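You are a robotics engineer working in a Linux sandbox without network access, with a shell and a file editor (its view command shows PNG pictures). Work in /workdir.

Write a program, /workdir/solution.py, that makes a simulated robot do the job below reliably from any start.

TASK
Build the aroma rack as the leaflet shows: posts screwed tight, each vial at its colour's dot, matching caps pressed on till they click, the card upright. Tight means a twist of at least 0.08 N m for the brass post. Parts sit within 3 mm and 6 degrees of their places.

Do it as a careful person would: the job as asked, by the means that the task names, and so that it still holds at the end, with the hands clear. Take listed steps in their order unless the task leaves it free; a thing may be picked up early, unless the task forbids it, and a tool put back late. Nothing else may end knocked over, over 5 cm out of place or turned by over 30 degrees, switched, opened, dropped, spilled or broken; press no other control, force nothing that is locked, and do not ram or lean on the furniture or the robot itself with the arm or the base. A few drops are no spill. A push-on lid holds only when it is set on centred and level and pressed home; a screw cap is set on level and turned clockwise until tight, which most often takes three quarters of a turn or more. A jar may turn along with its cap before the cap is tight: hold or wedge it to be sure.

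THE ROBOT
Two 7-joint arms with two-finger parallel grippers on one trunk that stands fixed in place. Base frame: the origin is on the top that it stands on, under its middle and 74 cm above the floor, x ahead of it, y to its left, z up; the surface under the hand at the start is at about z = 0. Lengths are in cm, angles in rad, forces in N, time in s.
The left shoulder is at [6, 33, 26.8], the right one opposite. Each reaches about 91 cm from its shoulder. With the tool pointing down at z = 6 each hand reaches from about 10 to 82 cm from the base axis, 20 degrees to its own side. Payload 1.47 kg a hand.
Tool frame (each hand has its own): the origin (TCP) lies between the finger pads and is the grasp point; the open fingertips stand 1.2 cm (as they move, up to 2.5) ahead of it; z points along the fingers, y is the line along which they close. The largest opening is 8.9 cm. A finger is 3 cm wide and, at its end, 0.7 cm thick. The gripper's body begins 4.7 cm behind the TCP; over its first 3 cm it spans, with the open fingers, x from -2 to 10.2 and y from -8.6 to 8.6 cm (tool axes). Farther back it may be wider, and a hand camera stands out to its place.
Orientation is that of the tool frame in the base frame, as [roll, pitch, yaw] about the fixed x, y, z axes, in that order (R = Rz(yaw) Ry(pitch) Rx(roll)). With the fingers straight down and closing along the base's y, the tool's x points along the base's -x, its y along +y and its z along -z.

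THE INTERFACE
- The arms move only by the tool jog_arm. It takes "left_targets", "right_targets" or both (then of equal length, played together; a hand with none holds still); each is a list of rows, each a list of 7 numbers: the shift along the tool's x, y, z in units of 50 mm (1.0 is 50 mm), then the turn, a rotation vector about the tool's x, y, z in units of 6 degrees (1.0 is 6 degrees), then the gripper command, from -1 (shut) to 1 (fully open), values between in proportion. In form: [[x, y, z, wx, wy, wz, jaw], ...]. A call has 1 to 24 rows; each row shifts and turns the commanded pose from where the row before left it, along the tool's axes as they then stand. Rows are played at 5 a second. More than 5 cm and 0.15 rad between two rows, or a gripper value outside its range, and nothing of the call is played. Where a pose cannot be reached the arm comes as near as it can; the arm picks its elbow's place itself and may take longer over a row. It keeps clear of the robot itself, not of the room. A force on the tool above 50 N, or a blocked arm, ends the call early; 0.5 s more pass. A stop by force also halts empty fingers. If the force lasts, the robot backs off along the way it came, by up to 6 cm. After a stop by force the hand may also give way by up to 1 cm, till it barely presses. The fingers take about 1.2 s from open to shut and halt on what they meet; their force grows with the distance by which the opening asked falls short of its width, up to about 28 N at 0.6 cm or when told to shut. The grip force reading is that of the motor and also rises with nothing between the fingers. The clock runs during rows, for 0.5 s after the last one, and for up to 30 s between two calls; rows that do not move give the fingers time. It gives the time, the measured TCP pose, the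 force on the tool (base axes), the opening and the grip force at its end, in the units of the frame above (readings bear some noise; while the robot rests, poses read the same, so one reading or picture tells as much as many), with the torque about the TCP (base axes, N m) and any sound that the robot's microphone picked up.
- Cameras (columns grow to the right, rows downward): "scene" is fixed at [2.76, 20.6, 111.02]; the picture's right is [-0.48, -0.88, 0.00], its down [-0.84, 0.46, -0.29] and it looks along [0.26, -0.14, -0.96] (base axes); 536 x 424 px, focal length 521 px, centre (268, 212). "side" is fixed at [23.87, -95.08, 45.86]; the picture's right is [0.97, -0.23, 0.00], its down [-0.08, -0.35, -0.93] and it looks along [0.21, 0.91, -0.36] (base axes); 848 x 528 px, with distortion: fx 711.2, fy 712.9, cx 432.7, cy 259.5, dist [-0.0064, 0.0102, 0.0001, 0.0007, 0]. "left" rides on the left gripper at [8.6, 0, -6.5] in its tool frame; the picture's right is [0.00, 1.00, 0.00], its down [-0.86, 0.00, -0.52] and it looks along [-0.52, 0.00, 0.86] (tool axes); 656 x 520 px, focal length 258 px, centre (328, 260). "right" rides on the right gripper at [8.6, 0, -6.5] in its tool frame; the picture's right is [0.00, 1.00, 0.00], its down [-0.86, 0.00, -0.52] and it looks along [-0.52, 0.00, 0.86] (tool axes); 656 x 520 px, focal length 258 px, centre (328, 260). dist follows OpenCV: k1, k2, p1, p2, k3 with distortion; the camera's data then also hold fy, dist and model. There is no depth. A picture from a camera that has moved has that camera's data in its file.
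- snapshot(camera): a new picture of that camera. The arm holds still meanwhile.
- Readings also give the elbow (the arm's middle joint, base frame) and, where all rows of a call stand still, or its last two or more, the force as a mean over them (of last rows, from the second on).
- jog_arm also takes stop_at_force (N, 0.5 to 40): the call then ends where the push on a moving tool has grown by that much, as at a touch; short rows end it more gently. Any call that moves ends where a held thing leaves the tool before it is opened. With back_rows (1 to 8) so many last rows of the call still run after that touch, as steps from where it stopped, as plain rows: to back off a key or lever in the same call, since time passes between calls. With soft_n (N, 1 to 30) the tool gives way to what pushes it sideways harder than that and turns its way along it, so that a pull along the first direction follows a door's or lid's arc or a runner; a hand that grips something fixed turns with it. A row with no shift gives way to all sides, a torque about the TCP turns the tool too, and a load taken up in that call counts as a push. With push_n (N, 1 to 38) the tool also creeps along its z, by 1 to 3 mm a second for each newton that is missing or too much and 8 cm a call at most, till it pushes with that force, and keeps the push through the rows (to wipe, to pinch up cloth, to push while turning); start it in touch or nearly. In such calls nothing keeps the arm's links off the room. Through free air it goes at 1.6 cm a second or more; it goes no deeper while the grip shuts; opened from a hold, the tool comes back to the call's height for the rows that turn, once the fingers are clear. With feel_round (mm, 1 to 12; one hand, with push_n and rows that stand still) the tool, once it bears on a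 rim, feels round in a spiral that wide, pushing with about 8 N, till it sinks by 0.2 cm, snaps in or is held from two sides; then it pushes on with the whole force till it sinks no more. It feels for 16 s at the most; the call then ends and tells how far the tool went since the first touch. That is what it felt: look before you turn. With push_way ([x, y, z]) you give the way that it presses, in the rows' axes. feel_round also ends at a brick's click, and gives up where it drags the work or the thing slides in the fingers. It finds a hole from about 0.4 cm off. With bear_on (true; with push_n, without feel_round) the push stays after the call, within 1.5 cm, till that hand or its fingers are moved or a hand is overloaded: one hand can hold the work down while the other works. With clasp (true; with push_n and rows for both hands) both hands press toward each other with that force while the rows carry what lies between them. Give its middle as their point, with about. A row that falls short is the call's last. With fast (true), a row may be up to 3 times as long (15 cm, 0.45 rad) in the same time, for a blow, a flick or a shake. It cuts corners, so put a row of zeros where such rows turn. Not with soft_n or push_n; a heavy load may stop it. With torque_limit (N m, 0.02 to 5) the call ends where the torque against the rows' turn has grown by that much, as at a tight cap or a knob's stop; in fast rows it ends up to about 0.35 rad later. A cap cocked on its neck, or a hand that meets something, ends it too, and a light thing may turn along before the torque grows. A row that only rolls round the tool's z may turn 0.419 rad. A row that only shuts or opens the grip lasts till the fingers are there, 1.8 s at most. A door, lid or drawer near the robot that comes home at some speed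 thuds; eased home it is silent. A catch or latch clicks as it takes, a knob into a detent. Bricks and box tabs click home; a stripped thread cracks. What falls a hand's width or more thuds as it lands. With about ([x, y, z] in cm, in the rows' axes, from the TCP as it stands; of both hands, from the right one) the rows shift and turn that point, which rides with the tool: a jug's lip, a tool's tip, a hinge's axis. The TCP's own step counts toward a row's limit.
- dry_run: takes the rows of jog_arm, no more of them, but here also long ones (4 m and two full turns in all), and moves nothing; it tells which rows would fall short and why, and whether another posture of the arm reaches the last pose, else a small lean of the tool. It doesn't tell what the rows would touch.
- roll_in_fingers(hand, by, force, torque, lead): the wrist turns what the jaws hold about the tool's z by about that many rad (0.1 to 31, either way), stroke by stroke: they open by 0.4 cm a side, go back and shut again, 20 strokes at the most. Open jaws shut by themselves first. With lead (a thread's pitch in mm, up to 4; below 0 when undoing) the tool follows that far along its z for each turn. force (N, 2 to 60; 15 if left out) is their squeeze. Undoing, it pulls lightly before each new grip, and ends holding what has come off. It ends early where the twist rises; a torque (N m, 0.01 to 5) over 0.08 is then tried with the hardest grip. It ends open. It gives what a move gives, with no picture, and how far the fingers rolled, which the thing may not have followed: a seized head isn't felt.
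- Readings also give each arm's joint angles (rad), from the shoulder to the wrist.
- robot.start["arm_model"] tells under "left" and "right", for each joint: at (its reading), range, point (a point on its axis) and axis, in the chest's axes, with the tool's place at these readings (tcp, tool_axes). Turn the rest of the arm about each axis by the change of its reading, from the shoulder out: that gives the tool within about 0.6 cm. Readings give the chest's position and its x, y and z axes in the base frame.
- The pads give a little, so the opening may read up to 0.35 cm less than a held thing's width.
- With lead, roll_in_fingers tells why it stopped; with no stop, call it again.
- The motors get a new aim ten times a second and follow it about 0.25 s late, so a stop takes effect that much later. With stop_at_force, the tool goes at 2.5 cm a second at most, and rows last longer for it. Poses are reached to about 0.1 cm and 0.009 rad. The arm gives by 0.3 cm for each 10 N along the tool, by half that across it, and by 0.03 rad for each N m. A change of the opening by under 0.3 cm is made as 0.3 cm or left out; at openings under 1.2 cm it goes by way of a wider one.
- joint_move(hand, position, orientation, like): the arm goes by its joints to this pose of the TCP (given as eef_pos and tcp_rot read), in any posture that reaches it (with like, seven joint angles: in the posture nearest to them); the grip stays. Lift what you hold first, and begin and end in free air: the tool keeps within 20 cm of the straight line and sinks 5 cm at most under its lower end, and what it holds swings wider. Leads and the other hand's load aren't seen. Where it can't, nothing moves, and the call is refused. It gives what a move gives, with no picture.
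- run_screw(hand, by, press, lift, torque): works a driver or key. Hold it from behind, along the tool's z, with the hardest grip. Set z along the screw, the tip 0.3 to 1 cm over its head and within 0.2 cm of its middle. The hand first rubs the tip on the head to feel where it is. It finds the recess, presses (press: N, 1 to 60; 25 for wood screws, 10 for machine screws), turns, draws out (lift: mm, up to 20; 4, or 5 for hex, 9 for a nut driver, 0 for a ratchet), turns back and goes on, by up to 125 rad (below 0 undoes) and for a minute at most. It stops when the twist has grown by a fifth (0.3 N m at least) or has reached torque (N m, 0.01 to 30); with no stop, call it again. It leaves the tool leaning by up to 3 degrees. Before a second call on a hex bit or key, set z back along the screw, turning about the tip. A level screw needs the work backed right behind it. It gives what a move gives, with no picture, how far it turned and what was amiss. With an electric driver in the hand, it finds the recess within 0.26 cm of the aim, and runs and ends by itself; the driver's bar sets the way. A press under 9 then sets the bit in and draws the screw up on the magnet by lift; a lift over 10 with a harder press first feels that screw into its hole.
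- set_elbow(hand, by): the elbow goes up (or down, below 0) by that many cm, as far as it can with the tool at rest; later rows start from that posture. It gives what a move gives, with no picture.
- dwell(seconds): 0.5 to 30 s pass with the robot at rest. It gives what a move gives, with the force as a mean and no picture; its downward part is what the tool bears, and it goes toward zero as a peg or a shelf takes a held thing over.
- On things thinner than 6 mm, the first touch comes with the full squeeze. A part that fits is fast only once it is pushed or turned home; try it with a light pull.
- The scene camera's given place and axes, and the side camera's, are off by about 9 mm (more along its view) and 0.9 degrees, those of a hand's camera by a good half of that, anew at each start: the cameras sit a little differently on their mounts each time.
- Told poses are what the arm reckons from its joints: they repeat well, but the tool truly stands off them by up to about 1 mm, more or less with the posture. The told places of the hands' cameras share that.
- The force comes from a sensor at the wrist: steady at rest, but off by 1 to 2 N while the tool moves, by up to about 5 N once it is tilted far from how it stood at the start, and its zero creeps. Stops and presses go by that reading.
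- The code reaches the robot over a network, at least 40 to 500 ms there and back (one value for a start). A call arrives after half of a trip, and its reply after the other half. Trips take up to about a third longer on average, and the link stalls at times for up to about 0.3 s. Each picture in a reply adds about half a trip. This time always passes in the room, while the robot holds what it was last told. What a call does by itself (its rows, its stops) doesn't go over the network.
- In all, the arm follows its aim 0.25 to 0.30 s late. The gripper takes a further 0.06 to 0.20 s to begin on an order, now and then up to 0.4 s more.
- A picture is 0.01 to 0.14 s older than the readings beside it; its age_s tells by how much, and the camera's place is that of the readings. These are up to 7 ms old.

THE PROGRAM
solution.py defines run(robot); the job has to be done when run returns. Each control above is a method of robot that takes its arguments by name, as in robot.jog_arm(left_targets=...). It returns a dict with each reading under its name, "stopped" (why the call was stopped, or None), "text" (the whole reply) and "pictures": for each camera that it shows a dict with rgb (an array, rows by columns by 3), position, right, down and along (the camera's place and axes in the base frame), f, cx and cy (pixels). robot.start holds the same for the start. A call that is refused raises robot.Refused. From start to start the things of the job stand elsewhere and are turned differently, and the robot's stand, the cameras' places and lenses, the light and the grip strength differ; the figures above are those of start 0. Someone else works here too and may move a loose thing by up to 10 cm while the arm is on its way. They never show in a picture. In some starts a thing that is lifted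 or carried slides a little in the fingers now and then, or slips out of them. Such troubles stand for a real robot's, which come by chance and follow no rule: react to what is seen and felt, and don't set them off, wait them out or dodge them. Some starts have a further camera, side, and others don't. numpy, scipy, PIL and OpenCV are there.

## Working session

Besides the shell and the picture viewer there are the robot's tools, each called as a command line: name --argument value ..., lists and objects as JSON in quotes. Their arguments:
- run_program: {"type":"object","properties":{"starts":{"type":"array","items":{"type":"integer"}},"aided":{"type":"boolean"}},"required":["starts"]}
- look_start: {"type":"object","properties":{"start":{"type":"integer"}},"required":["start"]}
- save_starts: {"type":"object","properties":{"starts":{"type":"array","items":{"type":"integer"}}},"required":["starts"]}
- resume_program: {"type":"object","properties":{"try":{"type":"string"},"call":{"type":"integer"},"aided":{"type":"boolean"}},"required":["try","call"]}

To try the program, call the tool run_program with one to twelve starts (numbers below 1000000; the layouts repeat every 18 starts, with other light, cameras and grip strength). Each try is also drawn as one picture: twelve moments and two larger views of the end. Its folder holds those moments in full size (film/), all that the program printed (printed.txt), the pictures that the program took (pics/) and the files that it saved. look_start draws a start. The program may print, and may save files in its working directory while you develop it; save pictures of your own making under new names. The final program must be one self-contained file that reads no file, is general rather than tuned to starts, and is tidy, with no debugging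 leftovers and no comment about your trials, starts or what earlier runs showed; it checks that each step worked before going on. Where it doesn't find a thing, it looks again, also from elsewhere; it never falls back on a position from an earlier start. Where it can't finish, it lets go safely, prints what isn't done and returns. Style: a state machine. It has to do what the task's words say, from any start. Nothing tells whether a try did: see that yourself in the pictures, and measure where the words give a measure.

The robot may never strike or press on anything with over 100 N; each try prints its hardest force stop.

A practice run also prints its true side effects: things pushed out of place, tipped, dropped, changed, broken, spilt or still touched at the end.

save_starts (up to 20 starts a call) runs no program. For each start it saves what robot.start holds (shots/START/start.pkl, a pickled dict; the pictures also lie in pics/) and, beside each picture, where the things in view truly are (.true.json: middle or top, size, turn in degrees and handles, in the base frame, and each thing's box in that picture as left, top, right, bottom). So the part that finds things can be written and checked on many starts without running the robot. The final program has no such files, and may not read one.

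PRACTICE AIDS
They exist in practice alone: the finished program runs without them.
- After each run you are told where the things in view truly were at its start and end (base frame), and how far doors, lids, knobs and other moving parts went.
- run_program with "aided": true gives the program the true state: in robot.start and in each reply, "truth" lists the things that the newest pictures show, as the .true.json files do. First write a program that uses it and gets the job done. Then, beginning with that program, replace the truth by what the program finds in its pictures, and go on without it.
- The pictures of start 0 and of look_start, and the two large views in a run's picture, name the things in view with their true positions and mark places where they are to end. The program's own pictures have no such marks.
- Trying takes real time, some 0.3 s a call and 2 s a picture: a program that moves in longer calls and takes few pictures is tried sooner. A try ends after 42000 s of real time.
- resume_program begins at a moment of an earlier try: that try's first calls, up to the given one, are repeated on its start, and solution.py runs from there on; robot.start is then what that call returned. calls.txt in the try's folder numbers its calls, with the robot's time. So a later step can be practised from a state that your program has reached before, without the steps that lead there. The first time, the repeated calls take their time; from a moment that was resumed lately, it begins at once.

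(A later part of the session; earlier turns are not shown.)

```bash
cd /workdir; cat src/i_grip.py
```

```text
# ---------------------------------------------------------------------------------------------
# Choosing grips
# ---------------------------------------------------------------------------------------------

WIDTHS = {"base": BASE[1], "rail": RAIL[1], "card": CARD[1], "post": 2 * POST_RADIUS, "vial": 2 * VIAL_RADIUS,
          "cap": 2 * CAP_RADIUS}
PAD_HALF, PAD_LENGTH = 1.5, 3.0

Grip = namedtuple("Grip", "cost tool width opening")
Way = namedtuple("Way", "cost frame tool rise posture")
Carry = namedtuple("Carry", "cost hand grip pick place")


def with_plays(cost, tips, rotation, width):
    """A grip with the fingertips' middle at tips: approached wide open, and barely open for tight places."""
    tool = pose(tips - rotation[:, 2] * reach_of_tips(width), rotation)
    return [Grip(cost + extra, tool, width, min(OPEN, width + 2 * play)) for play, extra in ((0.8, 0.0), (0.3, 0.9))]


def end_grips(kind, lowest, pitches, short=0.0):
    """Grips from above the upper end of a round part, down to that height and so far short of its axis."""
    grips = []
    for pitch in pitches:
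        rotation, lean = tool_down(0, pitch * DEG), abs(math.sin(pitch * DEG))
        tips = EZ * (lowest + PAD_HALF * lean) + EX * np.sign(rotation[0, 2]) * (1.3 * lean - short)
        grips += with_plays(abs(pitch) / 20 + 2 * short, tips, rotation, WIDTHS[kind])
    return grips


def side_grips(kind, heights, pitches, best_pitch):
    """Grips across a round part, centred at the heights, no deeper than they can be while it lies."""
    grips, axis = [], np.outer(np.arange(-4, 4, 0.05), EZ)
    for (rank, height), pitch, less in itertools.product(enumerate(heights), pitches, (0.0, 0.22)):
        for rotation in (tool_down(0, pitch * DEG), tool_down(0, -pitch * DEG)):
            depth = min(1.0, WIDTHS[kind] / 2 - 0.16) - less - PAD_HALF * abs(math.cos(pitch * DEG))
            tips = EX * np.sign(rotation[0, 2]) * depth
            local = (axis - tips) @ rotation
            held = axis[(np.abs(local[:, 0]) < PAD_HALF) & (local[:, 2] < 0) & (local[:, 2] > -PAD_LENGTH)]
            cost = 0.3 * rank + abs(pitch - best_pitch) / 25 + 5 * less
            grips += with_plays(cost, tips + height * EZ - held.mean(0), rotation, WIDTHS[kind])
    return grips


def tipping_grips(frame):
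    """Grips on a cap, upright in the frame, whose fingertips clear the ground both as it stands and as it lies."""
    grips = []
    for rank, pitch in enumerate(symmetric(60, 66, 53, 46)):
        rotation, angle = tool_down(0, pitch * DEG), abs(pitch * DEG)
        beyond = np.sign(rotation[0, 2]) * (CAP_RADIUS - 0.22 - PAD_HALF * math.cos(angle))
        tips = beyond, 0, 0.22 + PAD_HALF * math.sin(angle)
        grips += with_plays(0.5 + 0.15 * rank, apply(frame, tips), frame[:3, :3] @ rotation, WIDTHS["cap"])
    return grips


def lengthwise_grips(kind):
    """Grips on both ends of a round part that lies; they serve where its sides cannot be reached."""
    grips = []
    for (shift, depth, cost), sense in itertools.product(((0, 0.6, 1.5), (1.0, 0.45, 2), (-1.0, 0.45, 2)), (1, -1)):
        rotation = np.column_stack([sense * EY, sense * EZ, EX])
        grips += with_plays(cost, np.array([depth, shift, HEIGHTS[kind] / 2]), rotation, HEIGHTS[kind])
    return grips if HEIGHTS[kind] < OPEN - 1 else []


def flat_grips(kind, lowest, offsets, pitches, extra=0.0):
    """Grips from above across the width of the base, the rail or the card."""
    grips = []
    for (rank, x), pitch, yaw in itertools.product(enumerate(offsets), pitches, (0, math.pi)):
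        tips = np.array([x, 0, lowest + PAD_HALF * abs(math.sin(pitch * DEG))])
        grips += with_plays(extra + abs(pitch) / 20 + 0.3 * rank, tips, tool_down(yaw, pitch * DEG), WIDTHS[kind])
    return grips


def edge_grips(heights, pitches):
    """Grips on the side edges of a card that lies with its y up; those with pitch > 0 serve once it is upright too."""
    grips = []
    for (rank, pitch), (order, height), sense in itertools.product(enumerate(pitches), enumerate(heights), (1, -1)):
        forward = -EY * math.cos(pitch * DEG) - EZ * math.sin(pitch * DEG)
        tips = height * EZ + (PAD_HALF * abs(math.sin(pitch * DEG)) - 0.04) * EY
        rotation = np.column_stack([np.cross(sense * EX, forward), sense * EX, forward])
        grips += with_plays(0.4 * rank + 0.2 * order, tips, rotation, CARD[0])
    return grips


def symmetries(kind, angles=range(0, 360, 15)):
    angles = angles if kind in PAINTED else (0, 180) if kind == "rail" else (0,)
    return np.array([flat_pose(0, 0, 0, angle * DEG) for angle in angles])


def spun_level(frame):
    """The pose of a round part that lies, turned about its axis so that its y is level."""
    across = unit(np.cross(EZ, frame[:3, 2]))
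    return pose(frame[:3, 3], np.column_stack([np.cross(across, frame[:3, 2]), across, frame[:3, 2]]))


BASE_OFFSETS = (1, 3, -1, 5, -3, 7, -5)
# Grips with which a part goes into its seat, and for round parts those to stand it up or lay it down.
SEAT_GRIPS = {
    "base": flat_grips("base", 0.4, BASE_OFFSETS, symmetric(0, 15, 30))
    + flat_grips("base", 1.12, BASE_OFFSETS, symmetric(0, 15), 1.5),
    "rail": flat_grips("rail", 0.16, symmetric(0, 2.2, 4.4, 6.6), (0,)),
    "card": flat_grips("card", 5.5, (0,), symmetric(0, 15, 30)),
    "post": end_grips("post", 1.7, (0,)),
    "vial": end_grips("vial", 7.0, symmetric(0, 15, 30)),
    "cap": end_grips("cap", 0.25, (0,))}
STAND_GRIPS = {
    "post": end_grips("post", 1.7, symmetric(0, 15, 30, 45)) + side_grips("post", (3.2, 2.4), (65, 50, 78), 65),
    "vial": end_grips("vial", 6.0, symmetric(0, 15, 30, 45))
    + side_grips("vial", (6.0, 7.0, 5.0, 7.8), (65, 50, 78), 65),
    "cap": end_grips("cap", 0.25, symmetric(0, 15, 30, 45, 60)) + tipping_grips(np.eye(4))
    + end_grips("cap", 0.2, symmetric(2, 12, 22, 32), 0.9)}
LAY_HEIGHTS = {"post": (2.2, 3.3, 1.0), "vial": (4.6, 3.6, 5.6, 2.6, 6.6, 1.6, 7.6), "cap": (0.85,)}
LAY_GRIPS = {kind: side_grips(kind, heights, (90, 75, 105, 60, 120, 45, 135), 90) + lengthwise_grips(kind)
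             for kind, heights in LAY_HEIGHTS.items()}
LAY_GRIPS["cap"] += tipping_grips(pose(CAP_HEIGHT * EZ, turn(EY * math.pi)))
LAY_GRIPS["card"] = edge_grips((4.5, 2.5, 6.5, 1.0, 8.0), symmetric(0, 20, 40))
EDGE_GRIPS = edge_grips((6.5, 4.5), (30, 18, 45))
DETOUR = 2.5


class GripPlanner:
    """Finds a hand and a grip with which a part can be both taken and set where it has to go."""

    def __init__(self, planner):
        self.planner, self.world = planner, planner.world
        self.avoid, self.failures = [], Counter()

    def shun(self, part, carry, way):
        """Makes a way that has failed, and the hand that tried it, dearer for later plans."""
        self.avoid.append(way.tool)
        self.failures[part, carry.hand] += 1

    def rise(self, part, frame):
        """How far over this pose the hand, with the part or without, is clear of the things around."""
        middle = middle_of(part, frame)
        around = {"base": 22, "rail": 17}.get(part.kind, 9)
        tops = [solid.frame[2, 3] + solid.extent[2] for solid in self.world.things([part])
                if solid.distance(np.array([*middle[:2], solid.frame[2, 3]])) < around]
        return max([6.0] + [top + 2.8 - min(frame[2, 3], middle[2]) for top in tops])

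    def squeeze(self, part, tools, grip, least=0.14):
        """What it costs that the hand comes near things on its way down to the tools; inf if too near."""
        costs = 5 * np.abs(tools[:, 2, 1])
        costs[(np.abs(tools[:, 2, 1]) > 0.4) | (tools[:, 2, 2] > -0.15)] = np.inf
        for failed in self.avoid:
            costs += 1.5 * (np.abs(tools - failed)[:, :3].max(1) < (0.3, 0.3, 0.3, 0.6)).all(1)
        for width, heights in ((grip.width, (0,)), (grip.opening, (0,)), (grip.opening, (0, 1, 2.2, 3.5, 5, 7))):
            todo = np.flatnonzero(costs < np.inf)
            if len(todo):
                line = np.stack([shifted(tools[todo], height * EZ) for height in heights], 1)
                ground, others = (gaps.min(1) for gaps in self.planner.hand_gaps(line, width, [part]))
                fits = (ground > least - 0.06) & (others > least)
                costs[todo] += np.where(fits, 2 * np.maximum(0, 0.7 - others) ** 2, np.inf)
        return costs

    def open_ways(self, part, places, grip, facing=None):
        """The ways down to the places, given as (cost, pose), on which the hand has room."""
        ways = []
        for cost, frame in places:
            if part.kind in PAINTED and is_lying(frame):
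                frames = spun_level(frame) @ symmetries(part.kind, np.add.outer((0, 180), (0, 7, -7, 15, -15)).ravel())
            else:
                frames = frame @ symmetries(part.kind)
            tools, rise = frames @ grip.tool, self.rise(part, frame)
            costs = cost + self.squeeze(part, tools, grip)
            if facing is not None:
                costs += 0.1 * np.clip(((tools[:, :3, 3] - facing) * tools[:, :3, 0])[:, :2].sum(1), 0, 12)
            ways += [Way(*way, rise, None) for way in zip(costs, frames, tools) if way[0] < np.inf]
        return sorted(ways, key=lambda way: way.cost)[:60]

    def best_way(self, hand, ways, opening):
        lines = np.array([[shifted(way.tool, share * way.rise * EZ) for share in (1, 0.5, 0)] for way in ways])
        postures, costs = self.planner.postures(hand, lines, opening)
        costs += [way.cost for way in ways]
        best = int(np.argmin(costs))
        return ways[best]._replace(cost=costs[best], posture=postures[best])

    def carry(self, part, goals, grips, facing=None):
        """The cheapest carry of the part to one of the goals, given as (cost, pose); None if there is none."""
        best = None
        for grip in sorted(grips, key=lambda grip: grip.cost):
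            if best is not None and best.cost < grip.cost + 0.6:
                break
            picks = self.open_ways(part, [(0.0, part.pose)], grip)
            places = self.open_ways(part, goals, grip, facing) if picks else []
            for hand in HANDS if places else ():
                pick = self.best_way(hand, picks, grip.opening)
                if pick.cost < np.inf:
                    place = self.best_way(hand, places, grip.opening)
                    cost = grip.cost + pick.cost + place.cost + 0.5 * self.failures[part, hand]
                    if cost < (np.inf if best is None else best.cost):
                        best = Carry(cost, hand, grip, pick, place)
        return best

    def room_for(self, part, frames, margin):
        """The gap, up to the margin, that the part would have to other things at each of the poses."""
        return clearance(self.world.things([part]) + self.world.frame + self.world.room(),
                         place_spheres(frames, COVERS[part.kind]), margin)

    def stands(self, part, near, count=3):
        """Free places on the board, as (cost, pose), to stand a round part on; close to the point is cheap."""
        world = self.world
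        frames = world.board @ np.array([flat_pose(x, y, BOARD_TOP)
                                         for x in range(-12, 13, 2) for y in range(-34, 35, 2)])
        points = frames[:, :3, 3]
        costs = 0.01 * np.linalg.norm(points - near, axis=1) + 0.4 * (6 - self.room_for(part, frames, 6.0))
        costs += 0.03 * np.abs(points[:, 0] - 35) + 0.02 * np.maximum(0, np.abs(points[:, 1]) - 20)
        chosen = []
        for index in np.argsort(costs):
            if len(chosen) < count and all(length(points[index] - points[other]) > 7 for other in chosen):
                chosen.append(index)
        return [(costs[index] - costs.min(), frames[index]) for index in chosen]

    def couches(self, part, near):
        """Free places, as (cost, pose), to lay a round part or the card down on."""
        middle = pose(-HEIGHTS[part.kind] / 2 * EZ)
        places = [(cost, lying_pose(frame[:3, 3] + WIDTHS[part.kind] / 2 * EZ, yaw) @ middle)
                  for cost, frame in self.stands(part, near, 2) for yaw in np.arange(0, 360, 45) * DEG]
        return [(cost, frame) for cost, frame in places if self.room_for(part, frame[None], 1.0)[0] > 0.3]

    def bed_costs(self, frames):
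        """How ill each pose suits the base: it has to lie wholly on the board, clear of things and in easy reach."""
        corners = place_spheres(frames, sphere_grid((-19, 19), (-3.9, 3.9), (0,), 0))[..., :3]
        gaps, rows = self.room_for(self.world.base, frames, 4.0), frames @ (ROW_X, 0, 0, 1)
        swept = place_spheres(frames, sphere_grid((ROW_X - PIN_HOLE_X, ROW_X + PIN_HOLE_X), (ROW_Y,), (9.5,), 5.5))
        gaps = np.minimum(gaps, 4 * clearance(self.world.things([self.world.base]) + self.world.frame, swept, 1.0))
        costs = 0.5 * (4 - gaps) + 0.12 * np.abs(rows[:, 0] - 30) + 0.03 * np.abs(rows[:, 1]) + np.abs(frames[:, 0, 0])
        return np.where(self.world.on_board(corners, 0.3).all(1) & (gaps > 0.8), costs, np.inf)

    def beds(self, count=6):
        """The best places for the base, as (cost, pose)."""
        world = self.world
        yaw = math.copysign(math.pi / 2, heading((inverse(world.board) @ world.base.pose)[:3, 0]))
        frames = world.board @ np.array([flat_pose(x, y, BOARD_TOP, yaw + skew * DEG) for x in range(-11, 11)
                                         for y in range(-12, 13, 2) for skew in symmetric(0, 10, 20)])
        costs = self.bed_costs(frames)
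        return [(costs[index], frames[index]) for index in np.argsort(costs)[:count] if costs[index] < np.inf]

    def base_carry(self):
        """A carry that puts the base flat on the board in easy reach; None if it lies well enough."""
        base, beds = self.world.base, self.beds()
        here = self.bed_costs(base.pose[None])[0] if tilt(base.pose) < 0.7 * DEG else np.inf
        if not beds or here < beds[0][0] + 1.0:
            return None
        carry = self.carry(base, beds, SEAT_GRIPS["base"])
        if carry is None and here == np.inf:
            raise Hopeless("the base cannot be gripped")
        return carry

    def next_carry(self, part, seats):
        """The next carry on the part's way to a seat: that seat, or None for a place in between, and the carry."""
        base, kind, options = self.world.base.pose, part.kind, []
        grips = SEAT_GRIPS[kind] if part.pose[2, 2] > 0.7 else []
        stopovers = [(self.stands, STAND_GRIPS), (self.couches, LAY_GRIPS)] if kind in PAINTED else []
        if kind == "card" and is_lying(part.pose):
            seats, grips = [seats[0], seats[0] @ flat_pose(0, 0, 0, math.pi)], EDGE_GRIPS
            stopovers = [(self.couches, LAY_GRIPS)]
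        for seat in seats:
            carry = self.carry(part, [(0.0, base @ seat)], grips, apply(base, (ROW_X, 0, 0)))
            options += [(carry.cost, seat, carry)] if carry else []
        detour, near = DETOUR if options else 0.0, (part.pose[:3, 3] + apply(base, seats[0][:3, 3])) / 2
        for goals, grips in stopovers:
            if all(option[0] > detour + 0.5 for option in options):
                carry = self.carry(part, goals(part, near), grips[kind])
                options += [(carry.cost + detour, None, carry)] if carry else []
            detour += DETOUR
        return min(options, key=lambda option: option[0], default=(0, None, None))[1:]

    def shifts(self, part):
        """Level shifts, as (cost, shift), that would slide a hemmed-in part into the open; the best come first."""
        world, frame = self.world, part.pose
        along = frame[:3, 0] if part.kind == "rail" else frame[:3, 2] if is_lying(frame) else None
        if along is None or part.kind == "card":
            ways = [(0.0, level(angle * DEG)) for angle in range(0, 360, 30)]
        else:
            ways = [(0.8 * (skew != 0), level(heading(along) + (back + skew) * DEG))
                    for back in (0, 180) for skew in symmetric(0, 20)]
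        options = []
        for (cost, way), far in itertools.product(ways, (4, 7, 11, 16)):
            path = np.array([shifted(frame, step * way) for step in range(far + 1)])
            over_ground = clearance(world.ground(), place_spheres(path, COVERS[part.kind]))
            gaps = np.minimum(self.room_for(part, path, 5.0), 5 + 20 * over_ground)
            end = middle_of(part, path[-1])[:2]
            if gaps.min() > min(gaps[0], 0) - 0.25 and ((TABLE_LOW + 10 < end) & (end < TABLE_HIGH - 10)).all():
                options.append((cost + 0.12 * far - self.room_for(part, path[-1:], 4.0)[0], far * way))
        return sorted(options, key=lambda option: option[0])

    def stroke(self, part, shift, turns):
        """Tool poses, turned as given, from which the shut fingertips shift the part, and how far they have to go.

        The card is too thin to be pushed by its edge, so it is drawn along by its face.
        """
        way, fingers = unit(shift), place_spheres(turns, hand_spheres(0.0))
        if part.kind == "card":
            normal = part.pose[:3, 1] * np.sign(part.pose[2, 1])
            tips = middle_of(part) + 2.0 * (way - (way @ normal) * normal) + (CARD[1] / 2 + 0.25) * normal
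            ends = fingers[:, hand_spheres(0.0)[:, 2] > 1.0]
            lifts = -(ends[..., :3] @ normal - ends[..., 3]).min(1) / max(normal[2], 0.3)
            return shifted(turns, tips + np.outer(lifts, EZ)), shift
        body = place_spheres(part.pose, COVERS[part.kind])
        *rear, radius = body[np.argmin(body[:, :3] @ way - body[:, 3])]
        tips = rear - (radius + 2.3) * way
        tips[2] = max(rear[2] - radius, self.world.floor(tips + np.outer((-1.5, 0, 1.5), way)).max()) + 0.28
        return shifted(turns, tips - np.outer((fingers[..., 2] - fingers[..., 3]).min(1), EZ)), shift + 1.5 * way

    def push(self, part):
        """A stroke of the shut fingertips that slides the part into the open, as a carry; None if there is none."""
        leans = [lean for lean in itertools.product(symmetric(0, 15, 30), repeat=2) if math.hypot(*lean) < 35]
        turns = np.array([pose(rotation=tool_down(yaw * DEG, pitch * DEG, roll * DEG))
                          for yaw in range(0, 360, 30) for pitch, roll in leans])
        turns = turns @ pose(-reach_of_tips(0.0) * EZ)
        rise, best = self.rise(part, part.pose), None
        for cost, shift in self.shifts(part)[:12]:
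            if best is not None and best.cost < cost + 1:
                break
            starts, stroke = self.stroke(part, shift, turns)
            costs = cost + 4 * (1 + starts[:, 2, 2]) + np.abs(starts[:, :3, 0] @ unit(shift))
            for failed in self.avoid:
                costs += 1.5 * (np.linalg.norm(starts[:, :3, 3] - failed[:3, 3], axis=1) < 1.5)
            steps = [(height * EZ, ()) for height in (0, 1.5, 3, 5, 7)]
            steps += [(share * stroke + height * EZ, [part]) for share in np.linspace(1, 0.1, 10) for height in (0, 4)]
            for step, without in steps:
                todo = np.flatnonzero(costs < np.inf)
                if len(todo):
                    gaps = np.min(self.planner.hand_gaps(shifted(starts[todo], step), 0.0, without), 0)
                    costs[todo[gaps < 0.15]] = np.inf
            todo = np.argsort(costs)[:min(60, np.isfinite(costs).sum())]
            lines = np.stack([shifted(starts[todo], step)
                              for step in (rise * EZ, 0, stroke / 2, stroke, stroke + rise * EZ)], 1)
            for hand in HANDS if len(todo) else ():
                postures, strain = self.planner.postures(hand, lines, 0.0)
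                strain += costs[todo] + 0.5 * self.failures[part, hand]
                index = np.argmin(strain)
                if strain[index] < (np.inf if best is None else best.cost):
                    ways = [Way(0.0, shifted(part.pose, moved), lines[index, row], rise, postures[index])
                            for moved, row in ((0, 1), (shift, 3))]
                    best = Carry(strain[index], hand, Grip(0.0, None, 0.0, 0.0), *ways)
        return best
```

```bash
cd /workdir; cat src/j_hands.py src/k_fit.py
```

```text
# ---------------------------------------------------------------------------------------------
# Taking and setting down
# ---------------------------------------------------------------------------------------------

TOUCH, DRAG = 5.0, 4.0
# Fingers that shut from wider than this swing forward so far that they would ram the ground if they missed.
WIDE_GRIP = 5.0
# How far a held part may have moved: as the fingers shut, while they hold it, and once it has slid.
# The axes are those of the finger pads, with z downward.
SHUT_DOUBT = np.array([0.03, 0.03, 0.003, 0.003, 0.003, 0.003])
HELD_DOUBT = np.array([0.003, 0.003, 0.05, 0.001, 0.003, 0.001])
SLID_DOUBT = np.array([0.02, 0.003, 0.15, 0.001, 0.02, 0.001])
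SLIDES = [(slide, 0) for slide in (0.35, 0.8, 1.3, 1.9)]
SWINGS = [(0.2, swing * DEG) for swing in symmetric(2, 5, 9, 14, 20)]
# How each part may slide down and swing between the pads; a cap may also creep up, and the card is gauged by touch.
MISHAPS = {"base": SLIDES + SWINGS, "rail": SLIDES + SWINGS, "post": SLIDES, "vial": SLIDES,
           "cap": SLIDES + [(-0.5, 0)]}
# The offsets at which a part that has caught on a rim is lowered again, along and across the pads.
FEELERS = [(0.0, 0.0)] + [radius * level((first + angle) * DEG)[:2] for radius, first in
                          ((0.1, 0), (0.2, 0), (0.2, 45), (0.3, 0)) for angle in (0, 180, 90, 270)]
HOLDER_DEPTHS = {"post": RING_HEIGHT, "vial": CUP_HEIGHT, "card": CARD_STAND[2]}


class Hands:
    """Takes a part, carries it and sets it down, looking and feeling at each step."""

    def __init__(self, body, eyes):
        self.body, self.eyes, self.world = body, eyes, eyes.world
        self.grips = GripPlanner(body.planner)
        self.part = self.carry = self.hand = self.origin = self.width = self.score = None

    @property
    def is_holding(self):
        return self.hand is not None and self.body.load[self.hand] is not None

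    @property
    def is_by_edges(self):
        return self.part.kind == "card" and self.carry.grip.width == CARD[0]

    def matched(self, frame, like):
        """The part's pose, turned about its own symmetry to be nearest to the other pose."""
        if self.part.kind in PAINTED:
            return pose(frame[:3, 3], align(like[:3, 2], frame[:3, 2]) @ like[:3, :3])
        return min(frame @ symmetries(self.part.kind), key=lambda option: gap(option, like)[1])

    def tool_for(self, frame):
        return frame @ inverse(self.body.load[self.hand][1])

    def held_pose(self):
        return self.body.tool(self.hand) @ self.body.load[self.hand][1]

    def height_over(self, frame):
        return self.held_pose()[2, 3] - frame[2, 3]

    def approach(self, part, carry):
        """Brings the open fingers down around the part, having looked again where it is."""
        body, eyes, hand, grip, way = self.body, self.eyes, carry.hand, carry.grip, carry.pick
        self.part, self.carry, self.hand = part, carry, hand
        cramped = body.planner.arm_gap(hand, way.posture[None], OPEN)[0] < 0
        body.reach(hand, shifted(way.tool, way.rise * EZ), way.posture, grip.opening if cramped else OPEN)
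        views = [eyes.snap(hand)]
        eyes.review(views, [part])
        if not eyes.confirm(part, views, SURE / 2 if part.kind in PAINTED else SURE):
            raise Lost(part, "is not at its place")
        tool = self.matched(part.pose, way.frame) @ grip.tool
        if self.grips.squeeze(part, tool[None], grip, 0.04)[0] == np.inf:
            raise Trouble(f"the {part.name} needs another grip")
        body.jaw[hand] = grip.opening
        body.go(hand, shifted(tool, way.rise * EZ), speed=6, settle=5)
        body.retreat[hand] = body.aim[hand]
        if not body.move(hand, tool, stop_at_force=TOUCH):
            note("touched", body.tool(hand)[:3, 3] - tool[:3, 3], sound(body))
            if not body.reading["stopped"] or gap(body.tool(hand), tool)[0] > 0.25:
                raise Lost(part, "could not be reached")
            body.go(hand, shifted(body.aim[hand], 0.08 * EZ))
        close = [eyes.snap(hand)]
        if eyes.in_view(part, close) > 0.25:
            if eyes.refit(part, close)[0] < SURE / 3 or not eyes.confirm(part, views + close, SURE / 2):
                raise Lost(part, "has left its place")
        self.origin = self.matched(part.pose, way.frame)
        aside = (self.origin @ grip.tool - body.tool(hand))[:3, 3] * (1, 1, 0)
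        if length(aside) > 0.05:
            body.go(hand, shifted(body.aim[hand], aside), stop_at_force=TOUCH)
        if self.is_by_edges:
            room = np.min(body.planner.hand_gaps(body.aim[hand][None], grip.width, [part]))
            body.move(hand, shifted(body.aim[hand], -np.clip(room, 0.15, 0.7) * EZ), speed=1, stop_at_force=TOUCH)
        body.heard = []

    def lift(self):
        """Shuts the fingers on the part and raises it clear of the things around."""
        body, part, hand, grip = self.body, self.part, self.hand, self.carry.grip
        self.width = body.set_jaw(hand, grip.width - 1.1 if grip.width > WIDE_GRIP else 0.0)
        note("grip", self.width, body.reading[hand + "_grip_force"], body.force(hand))
        if not -min(0.45, grip.width / 2) < self.width - grip.width < 0.25:
            raise Lost(part, "is not between the fingers")
        body.load[hand], self.score = (part, inverse(body.tool(hand)) @ self.origin), 0.0
        self.check_load(SHUT_DOUBT)
        body.go(hand, shifted(body.aim[hand], 2.5 * EZ), speed=4, settle=0)
        body.back_off(hand)
        self.check_load()

    def feel_load(self):
        if self.body.opening(self.hand) < self.width - min(0.4, self.width / 2):
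            self.part.last, self.part.pose = middle_of(self.part, self.held_pose()), None
            self.body.load[self.hand] = None
            raise Lost(self.part, "has slipped out of the fingers")

    def check_load(self, doubt=HELD_DOUBT):
        """Makes sure that the part is still held, and finds how it sits in the fingers; gives the view."""
        self.feel_load()
        part, in_hand = self.body.load[self.hand]
        view, hiders = self.eyes.snap(self.hand), self.world.things([part])
        across = view.tool[:3, 1]
        along = unit(np.cross(EZ, across))
        pinch = pose(apply(view.tool, 1.5 * EZ), np.column_stack([along, across, np.cross(along, across)]))

        def fitted(slide, swing, leeway):
            start = pinch @ pose(slide * EZ, turn(swing * EY)) @ inverse(pinch) @ view.tool @ in_hand
            frame = fit(OUTLINES[part.kind], start, [view], leeway, NEAR, pinch, hiders)
            return merit(part, frame, [view], hiders), frame

        score, frame = fitted(0, 0, doubt)
        if score < min(0.55, self.score - 0.1) and part.kind in MISHAPS:
            best = max((fitted(*mishap, SLID_DOUBT) for mishap in MISHAPS[part.kind]), key=lambda option: option[0])
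            score, frame = best if best[0] > score + 0.18 else (score, frame)
        found = inverse(view.tool) @ frame
        note("in hand", score, found[:3, 3] - in_hand[:3, 3],
             turn_vector(found[:3, :3] @ in_hand[:3, :3].T) / DEG, self.body.opening(self.hand), part=part, frame=frame)
        self.body.load[self.hand], part.pose, self.score = (part, found), frame, score
        return view

    def bring(self, way):
        """Carries the part to the top of the way down and gives a view from there."""
        body, hand = self.body, self.hand
        body.reach(hand, shifted(way.tool, way.rise * EZ), way.posture)
        body.rest()
        body.retreat[hand] = body.aim[hand]
        return self.check_load()

    def lower(self, frame, entry, home):
        """Lowers the part from over a rim that is entry above the pose until it bears less than home above it."""
        body, hand = self.body, self.hand
        across = unit(body.tool(hand)[:3, 1] * (1, 1, 0))
        for x, y in FEELERS if entry else FEELERS[:1]:
            goal = shifted(self.tool_for(frame), x * np.cross(EZ, across) + y * across)
            for height, speed in ((entry + 0.5, 3), (-0.9, 1.5)):
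                unhindered = body.move(hand, shifted(goal, height * EZ), speed=speed, stop_at_force=TOUCH)
                self.feel_load()
            if unhindered:
                raise Trouble(f"the {self.part.name} finds nothing to rest on")
            note("lowered", (round(float(x), 2), round(float(y), 2)), body.tool(hand)[:3, 3] - goal[:3, 3], body.force(hand), sound(body))
            if self.height_over(frame) > home:
                self.check_load()
            if self.height_over(frame) < home:
                return
            body.go(hand, shifted(body.aim[hand], max(0.3, entry + 0.6 - self.height_over(frame)) * EZ), speed=3)
        raise Trouble(f"the {self.part.name} does not go down to its place")

    def gauge(self, frame):
        """Feels how far down the part hangs by setting it on flat ground, where it has the given pose."""
        body, hand = self.body, self.hand
        above = shifted(self.tool_for(frame), self.height_over(frame) * EZ)
        if body.move(hand, above, shifted(self.tool_for(frame), -1.0 * EZ), stop_at_force=TOUCH):
            self.feel_load()
            raise Trouble(f"the {self.part.name} does not touch down")
        note("gauged", self.height_over(frame), sound(body))
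        body.load[hand] = self.part, inverse(body.tool(hand)) @ shifted(self.held_pose(), -self.height_over(frame) * EZ)

    def release(self, frame):
        self.body.set_jaw(self.hand, self.carry.grip.opening)
        self.body.load[self.hand] = None
        self.body.take_aim(self.hand)
        self.world.place(self.part, frame)

    def set_down(self, way, frame, entry=0.0):
        """Carries the held part to a free place, lowers it until it bears and lets go."""
        hand, part = self.hand, self.part
        self.eyes.review([self.bring(way)], [part])
        self.lower(frame, entry, 0.8)
        self.release(frame)
        self.body.back_off(hand)
        if not self.eyes.confirm(part, [self.eyes.snap(hand)]):
            raise Lost(part, "did not stay where it was set")

    def put_back(self):
        """Sets the held part down where it was taken from."""
        self.feel_load()
        entry = 0.0 if is_lying(self.origin) else HOLDER_DEPTHS.get(self.part.kind, 0.0)
        self.set_down(self.carry.pick, self.origin, entry)

    def put_aside(self):
        """Lowers the held part where the hand is until it bears on something, and lets go."""
        body, hand = self.body, self.hand
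        if body.retreat[hand] is None:
            body.retreat[hand] = body.aim[hand]
        body.move(hand, shifted(body.aim[hand], -self.held_pose()[2, 3] * EZ), stop_at_force=TOUCH)
        self.release(self.held_pose())
        self.part.doubted = True

    def push(self, part, stroke):
        """Slides the part along with the shut fingertips; it has to be looked at afresh afterward."""
        body, hand, way = self.body, stroke.hand, stroke.pick
        self.part, self.carry, self.hand = part, stroke, hand
        body.reach(hand, shifted(way.tool, way.rise * EZ), way.posture, 0.0)
        if not self.eyes.confirm(part, [self.eyes.snap(hand)], SURE / 2) or gap(part.pose, way.frame)[0] > 0.6:
            raise Lost(part, "is not at its place")
        body.retreat[hand] = body.aim[hand]
        if not body.move(hand, way.tool, stop_at_force=TOUCH) and gap(body.tool(hand), way.tool)[0] > 0.25:
            raise Lost(part, "could not be reached")
        shift = (stroke.place.tool - way.tool)[:3, 3]
        if part.kind == "card":
            pressing = dict(push_n=DRAG, push_way=(-way.tool[2, :3]).tolist())
            body.move(hand, body.aim[hand], settle=5, **pressing)
            body.move(hand, shifted(body.aim[hand], shift), speed=1.5, **pressing)
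            body.take_aim(hand)
        else:
            body.move(hand, stroke.place.tool, speed=2, stop_at_force=TOUCH)
        share = (body.tool(hand) - way.tool)[:3, 3] @ shift / (shift @ shift)
        note("pushed", share, (body.tool(hand) - way.tool)[:3, 3], body.force(hand), sound(body))
        part.pose, part.doubted = between(way.frame, stroke.place.frame, share), True
        body.go(hand, shifted(body.aim[hand], 0.5 * EZ if part.kind == "card" else -0.1 * share * shift), speed=4)
        body.back_off(hand)

    def withdraw(self):
        """Opens an empty hand that is down among the things and lifts it clear."""
        if self.hand is not None and self.body.retreat[self.hand] is not None:
            self.body.set_jaw(self.hand, self.carry.grip.opening)
            self.body.back_off(self.hand)


# ---------------------------------------------------------------------------------------------
# Fitting parts to the rack
# ---------------------------------------------------------------------------------------------

# How far above its seat a part first meets the rack, and how far above it may come to rest.
ENTRY = {"post": STUD_HEIGHT, "rail": POST_LENGTH - POST_SHOULDER, "vial": POCKET_DEPTH + POST_SHOULDER + RAIL[2],
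         "cap": 1.3, "card": HOLDER[2]}
HOME = {"post": 0.62, "rail": 0.25, "vial": 0.3, "cap": 0.45, "card": 0.7}
ON_POINT, UPRIGHT = 0.96, 1.4 * DEG
TIGHT, THREAD, PRESSES = 0.12, 1.0, (24, 33, 40)


class Fitter:
    """Lowers a held part into its seat on the rack and fastens it there."""

    def __init__(self, hands):
        self.hands, self.body, self.eyes, self.world = hands, hands.body, hands.eyes, hands.world

    def sight(self, seat, view):
        """Where the view shows the seat to be; a cap's seat goes with its vial, which has some play."""
        world, eyes, part = self.world, self.eyes, self.hands.part
        least = 0.3 if part is world.rail else 0.12
        if eyes.in_view(world.base, [view]) > least and not eyes.confirm(world.base, [view], SURE / 2):
            raise Lost(world.base, "is not at its place")
        frame = world.base.pose @ seat
        if part.kind == "cap":
            vial = world.vials[COLOURS.index(part.colour)]
            score, found = eyes.refit(vial, [view])
            if score < SURE / 4:
                vial.unseat()
                raise Lost(vial, "is no longer in its seat")
            aside = (apply(found, STOPPER[1] * EZ) - frame[:3, 3]) * (1, 1, 0)
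            note("vial top", score, aside, part=vial, frame=found)
            frame = shifted(frame, aside) if score > SURE and length(aside) < 0.35 else frame
        return self.hands.matched(frame, self.hands.carry.place.frame)

    def peer(self):
        """A view of the base past the held rail, which hides it from straight above."""
        hand, across = self.hands.hand, self.world.base.pose[:3, 1]
        self.body.move(hand, shifted(self.body.aim[hand], math.copysign(8.0, across[0]) * across), stop_at_force=TOUCH)
        return self.hands.check_load()

    def insert(self, seat):
        """Lowers the held part into the seat, having looked where that is from afar and from close by."""
        hands, kind = self.hands, self.hands.part.kind
        view = hands.bring(hands.carry.place)
        frame = self.sight(seat, self.peer() if kind == "rail" else view)
        over = ENTRY[kind] + (2.0 if kind == "cap" else 0.9)
        if kind == "card":
            hands.gauge(self.world.base.pose @ shifted(seat, -2.0 * EY))
            self.body.go(hands.hand, shifted(self.body.aim[hands.hand], over * EZ), speed=4)
        self.body.go(hands.hand, shifted(hands.tool_for(frame), over * EZ), stop_at_force=TOUCH)
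        frame = self.sight(seat, hands.check_load())
        if kind == "post":
            hands.lower(frame, ENTRY[kind], ON_POINT)
            if self.coax(frame):
                return
            self.body.go(hands.hand, shifted(self.body.aim[hands.hand], 0.9 * EZ), speed=3, stop_at_force=TOUCH)
            frame = self.sight(seat, hands.check_load())
        hands.lower(frame, ENTRY[kind], HOME[kind])

    def coax(self, frame):
        """Works a post that has caught on the point of its stud down onto it; tells whether it went."""
        body, hands, hand = self.body, self.hands, self.hands.hand
        rolls = [0.08] * 5 + [-0.08] * 10 + [0.08] * 5
        wiggle = [body.row(hand, np.eye(4), flat_pose(0, 0, 0, roll)) for roll in rolls], dict(push_n=7, soft_n=2)
        spiral = body.still_rows(hand, 4), dict(push_n=9, feel_round=2)
        for rows, options in (wiggle, spiral, wiggle, spiral):
            if hands.height_over(frame) < HOME["post"]:
                break
            body.call("jog_arm", **{hand + "_targets": rows}, **options)
            body.take_aim(hand)
            hands.feel_load()
            note("coax", list(options), hands.height_over(frame), body.force(hand), sound(body))
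        return hands.height_over(frame) < HOME["post"]

    def screw(self, seat):
        """Turns the post down its stud; tells whether it came to bear the torque."""
        body, hand = self.body, self.hands.hand
        wrist, tight = body.posture(hand)[6], False
        self.world.place(self.hands.part, self.world.base.pose @ seat)
        body.load[hand] = None
        for _ in range(4):
            reply = body.call("roll_in_fingers", hand=hand, by=20.0, force=15, torque=TIGHT, lead=THREAD)
            note("roll", sound(body), self.body.tool(hand)[:3, 3] - body.aim[hand][:3, 3])
            tight = "torque" in (reply["stopped"] or "")
            if tight:
                break
        body.take_aim(hand)
        self.hands.release(self.world.base.pose @ seat)
        back = (wrist - body.posture(hand)[6]) * body.planner.arms[hand].wrist_sense
        body.go(hand, *[body.aim[hand] @ flat_pose(0, 0, 0, back * step / 4) for step in (1, 2, 3, 4)])
        return tight

    def press(self):
        """Lets go of the cap on its vial and presses it with the shut fingertips; tells whether it clicked."""
        body, hands, hand = self.body, self.hands, self.hands.hand
        cap = hands.held_pose() if hands.is_holding else hands.part.pose
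        hands.release(cap)
        top = pose(apply(cap, (CAP_HEIGHT + reach_of_tips(0.0)) * EZ), body.aim[hand][:3, :3])
        body.go(hand, shifted(body.aim[hand], (CAP_HEIGHT + 0.6) * EZ), speed=4, settle=0)
        body.set_jaw(hand, 0.0)
        body.go(hand, shifted(top, 0.5 * EZ), speed=4)
        for force in PRESSES:
            if self.has_clicked():
                break
            body.move(hand, shifted(top, -1.8 * EZ), speed=1.0, stop_at_force=force)
            note("press", force, body.tool(hand)[:3, 3] - top[:3, 3], body.force(hand), sound(body))
        return self.has_clicked()

    def has_clicked(self):
        return any(word in sound for sound in self.body.heard for word in ("snap", "click"))

    def steady(self, seat):
        """Lets go of the card in its slot and rights it between the barely open fingers while it leans."""
        body, hands, hand = self.body, self.hands, self.hands.hand
        frame = hands.matched(self.world.base.pose @ seat, hands.carry.place.frame)
        if not hands.is_holding:
            body.go(hand, frame @ hands.carry.grip.tool, speed=2, stop_at_force=TOUCH)
        hands.release(frame)
        for attempt in range(9):
            body.rest()
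            lean = self.lean(seat, [self.eyes.snap(hand)])
            if abs(lean) < UPRIGHT:
                return
            if attempt:
                body.go(hand, shifted(body.aim[hand], math.copysign(0.06, lean) * frame[:3, 1]), speed=1)
            body.set_jaw(hand, CARD[1] + 0.06)
            note("guided", body.opening(hand))
            body.rest(1.0)
            body.set_jaw(hand, hands.carry.grip.opening)

    def lean(self, seat, views):
        """By what angle about its lower edge the card leans in the slot."""
        slot = self.world.base.pose @ seat
        _, frame = fit_card_in_slot(slot, views, self.world.things([self.world.card]), across=0.03)
        note("lean", turn_vector(slot[:3, :3].T @ frame[:3, :3])[0] / DEG, part=self.world.card, frame=frame)
        return turn_vector(slot[:3, :3].T @ frame[:3, :3])[0]

    def is_seated(self, part, seat, views):
        """Whether the views bear out that the part is in its seat; the pale card shows less well than the rest."""
        frame, hiders = self.world.base.pose @ seat, self.world.things([part])
        outline, doubt = OUTLINES[part.kind], doubt_of(0.03, 0.2, 0.004, 0.003)
        fits = [fit(outline, shifted(frame, rise * EZ), views, doubt, hiders=hiders) for rise in (0.0, 0.5, 1.0)]
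        score = max(merit(part, found, views, hiders) - 0.08 * (found[2, 3] - frame[2, 3]) for found in fits)
        note("seated", part.name, score, part=part, frame=frame)
        return score > (SURE / 2 if part.kind == "card" else SURE)
```

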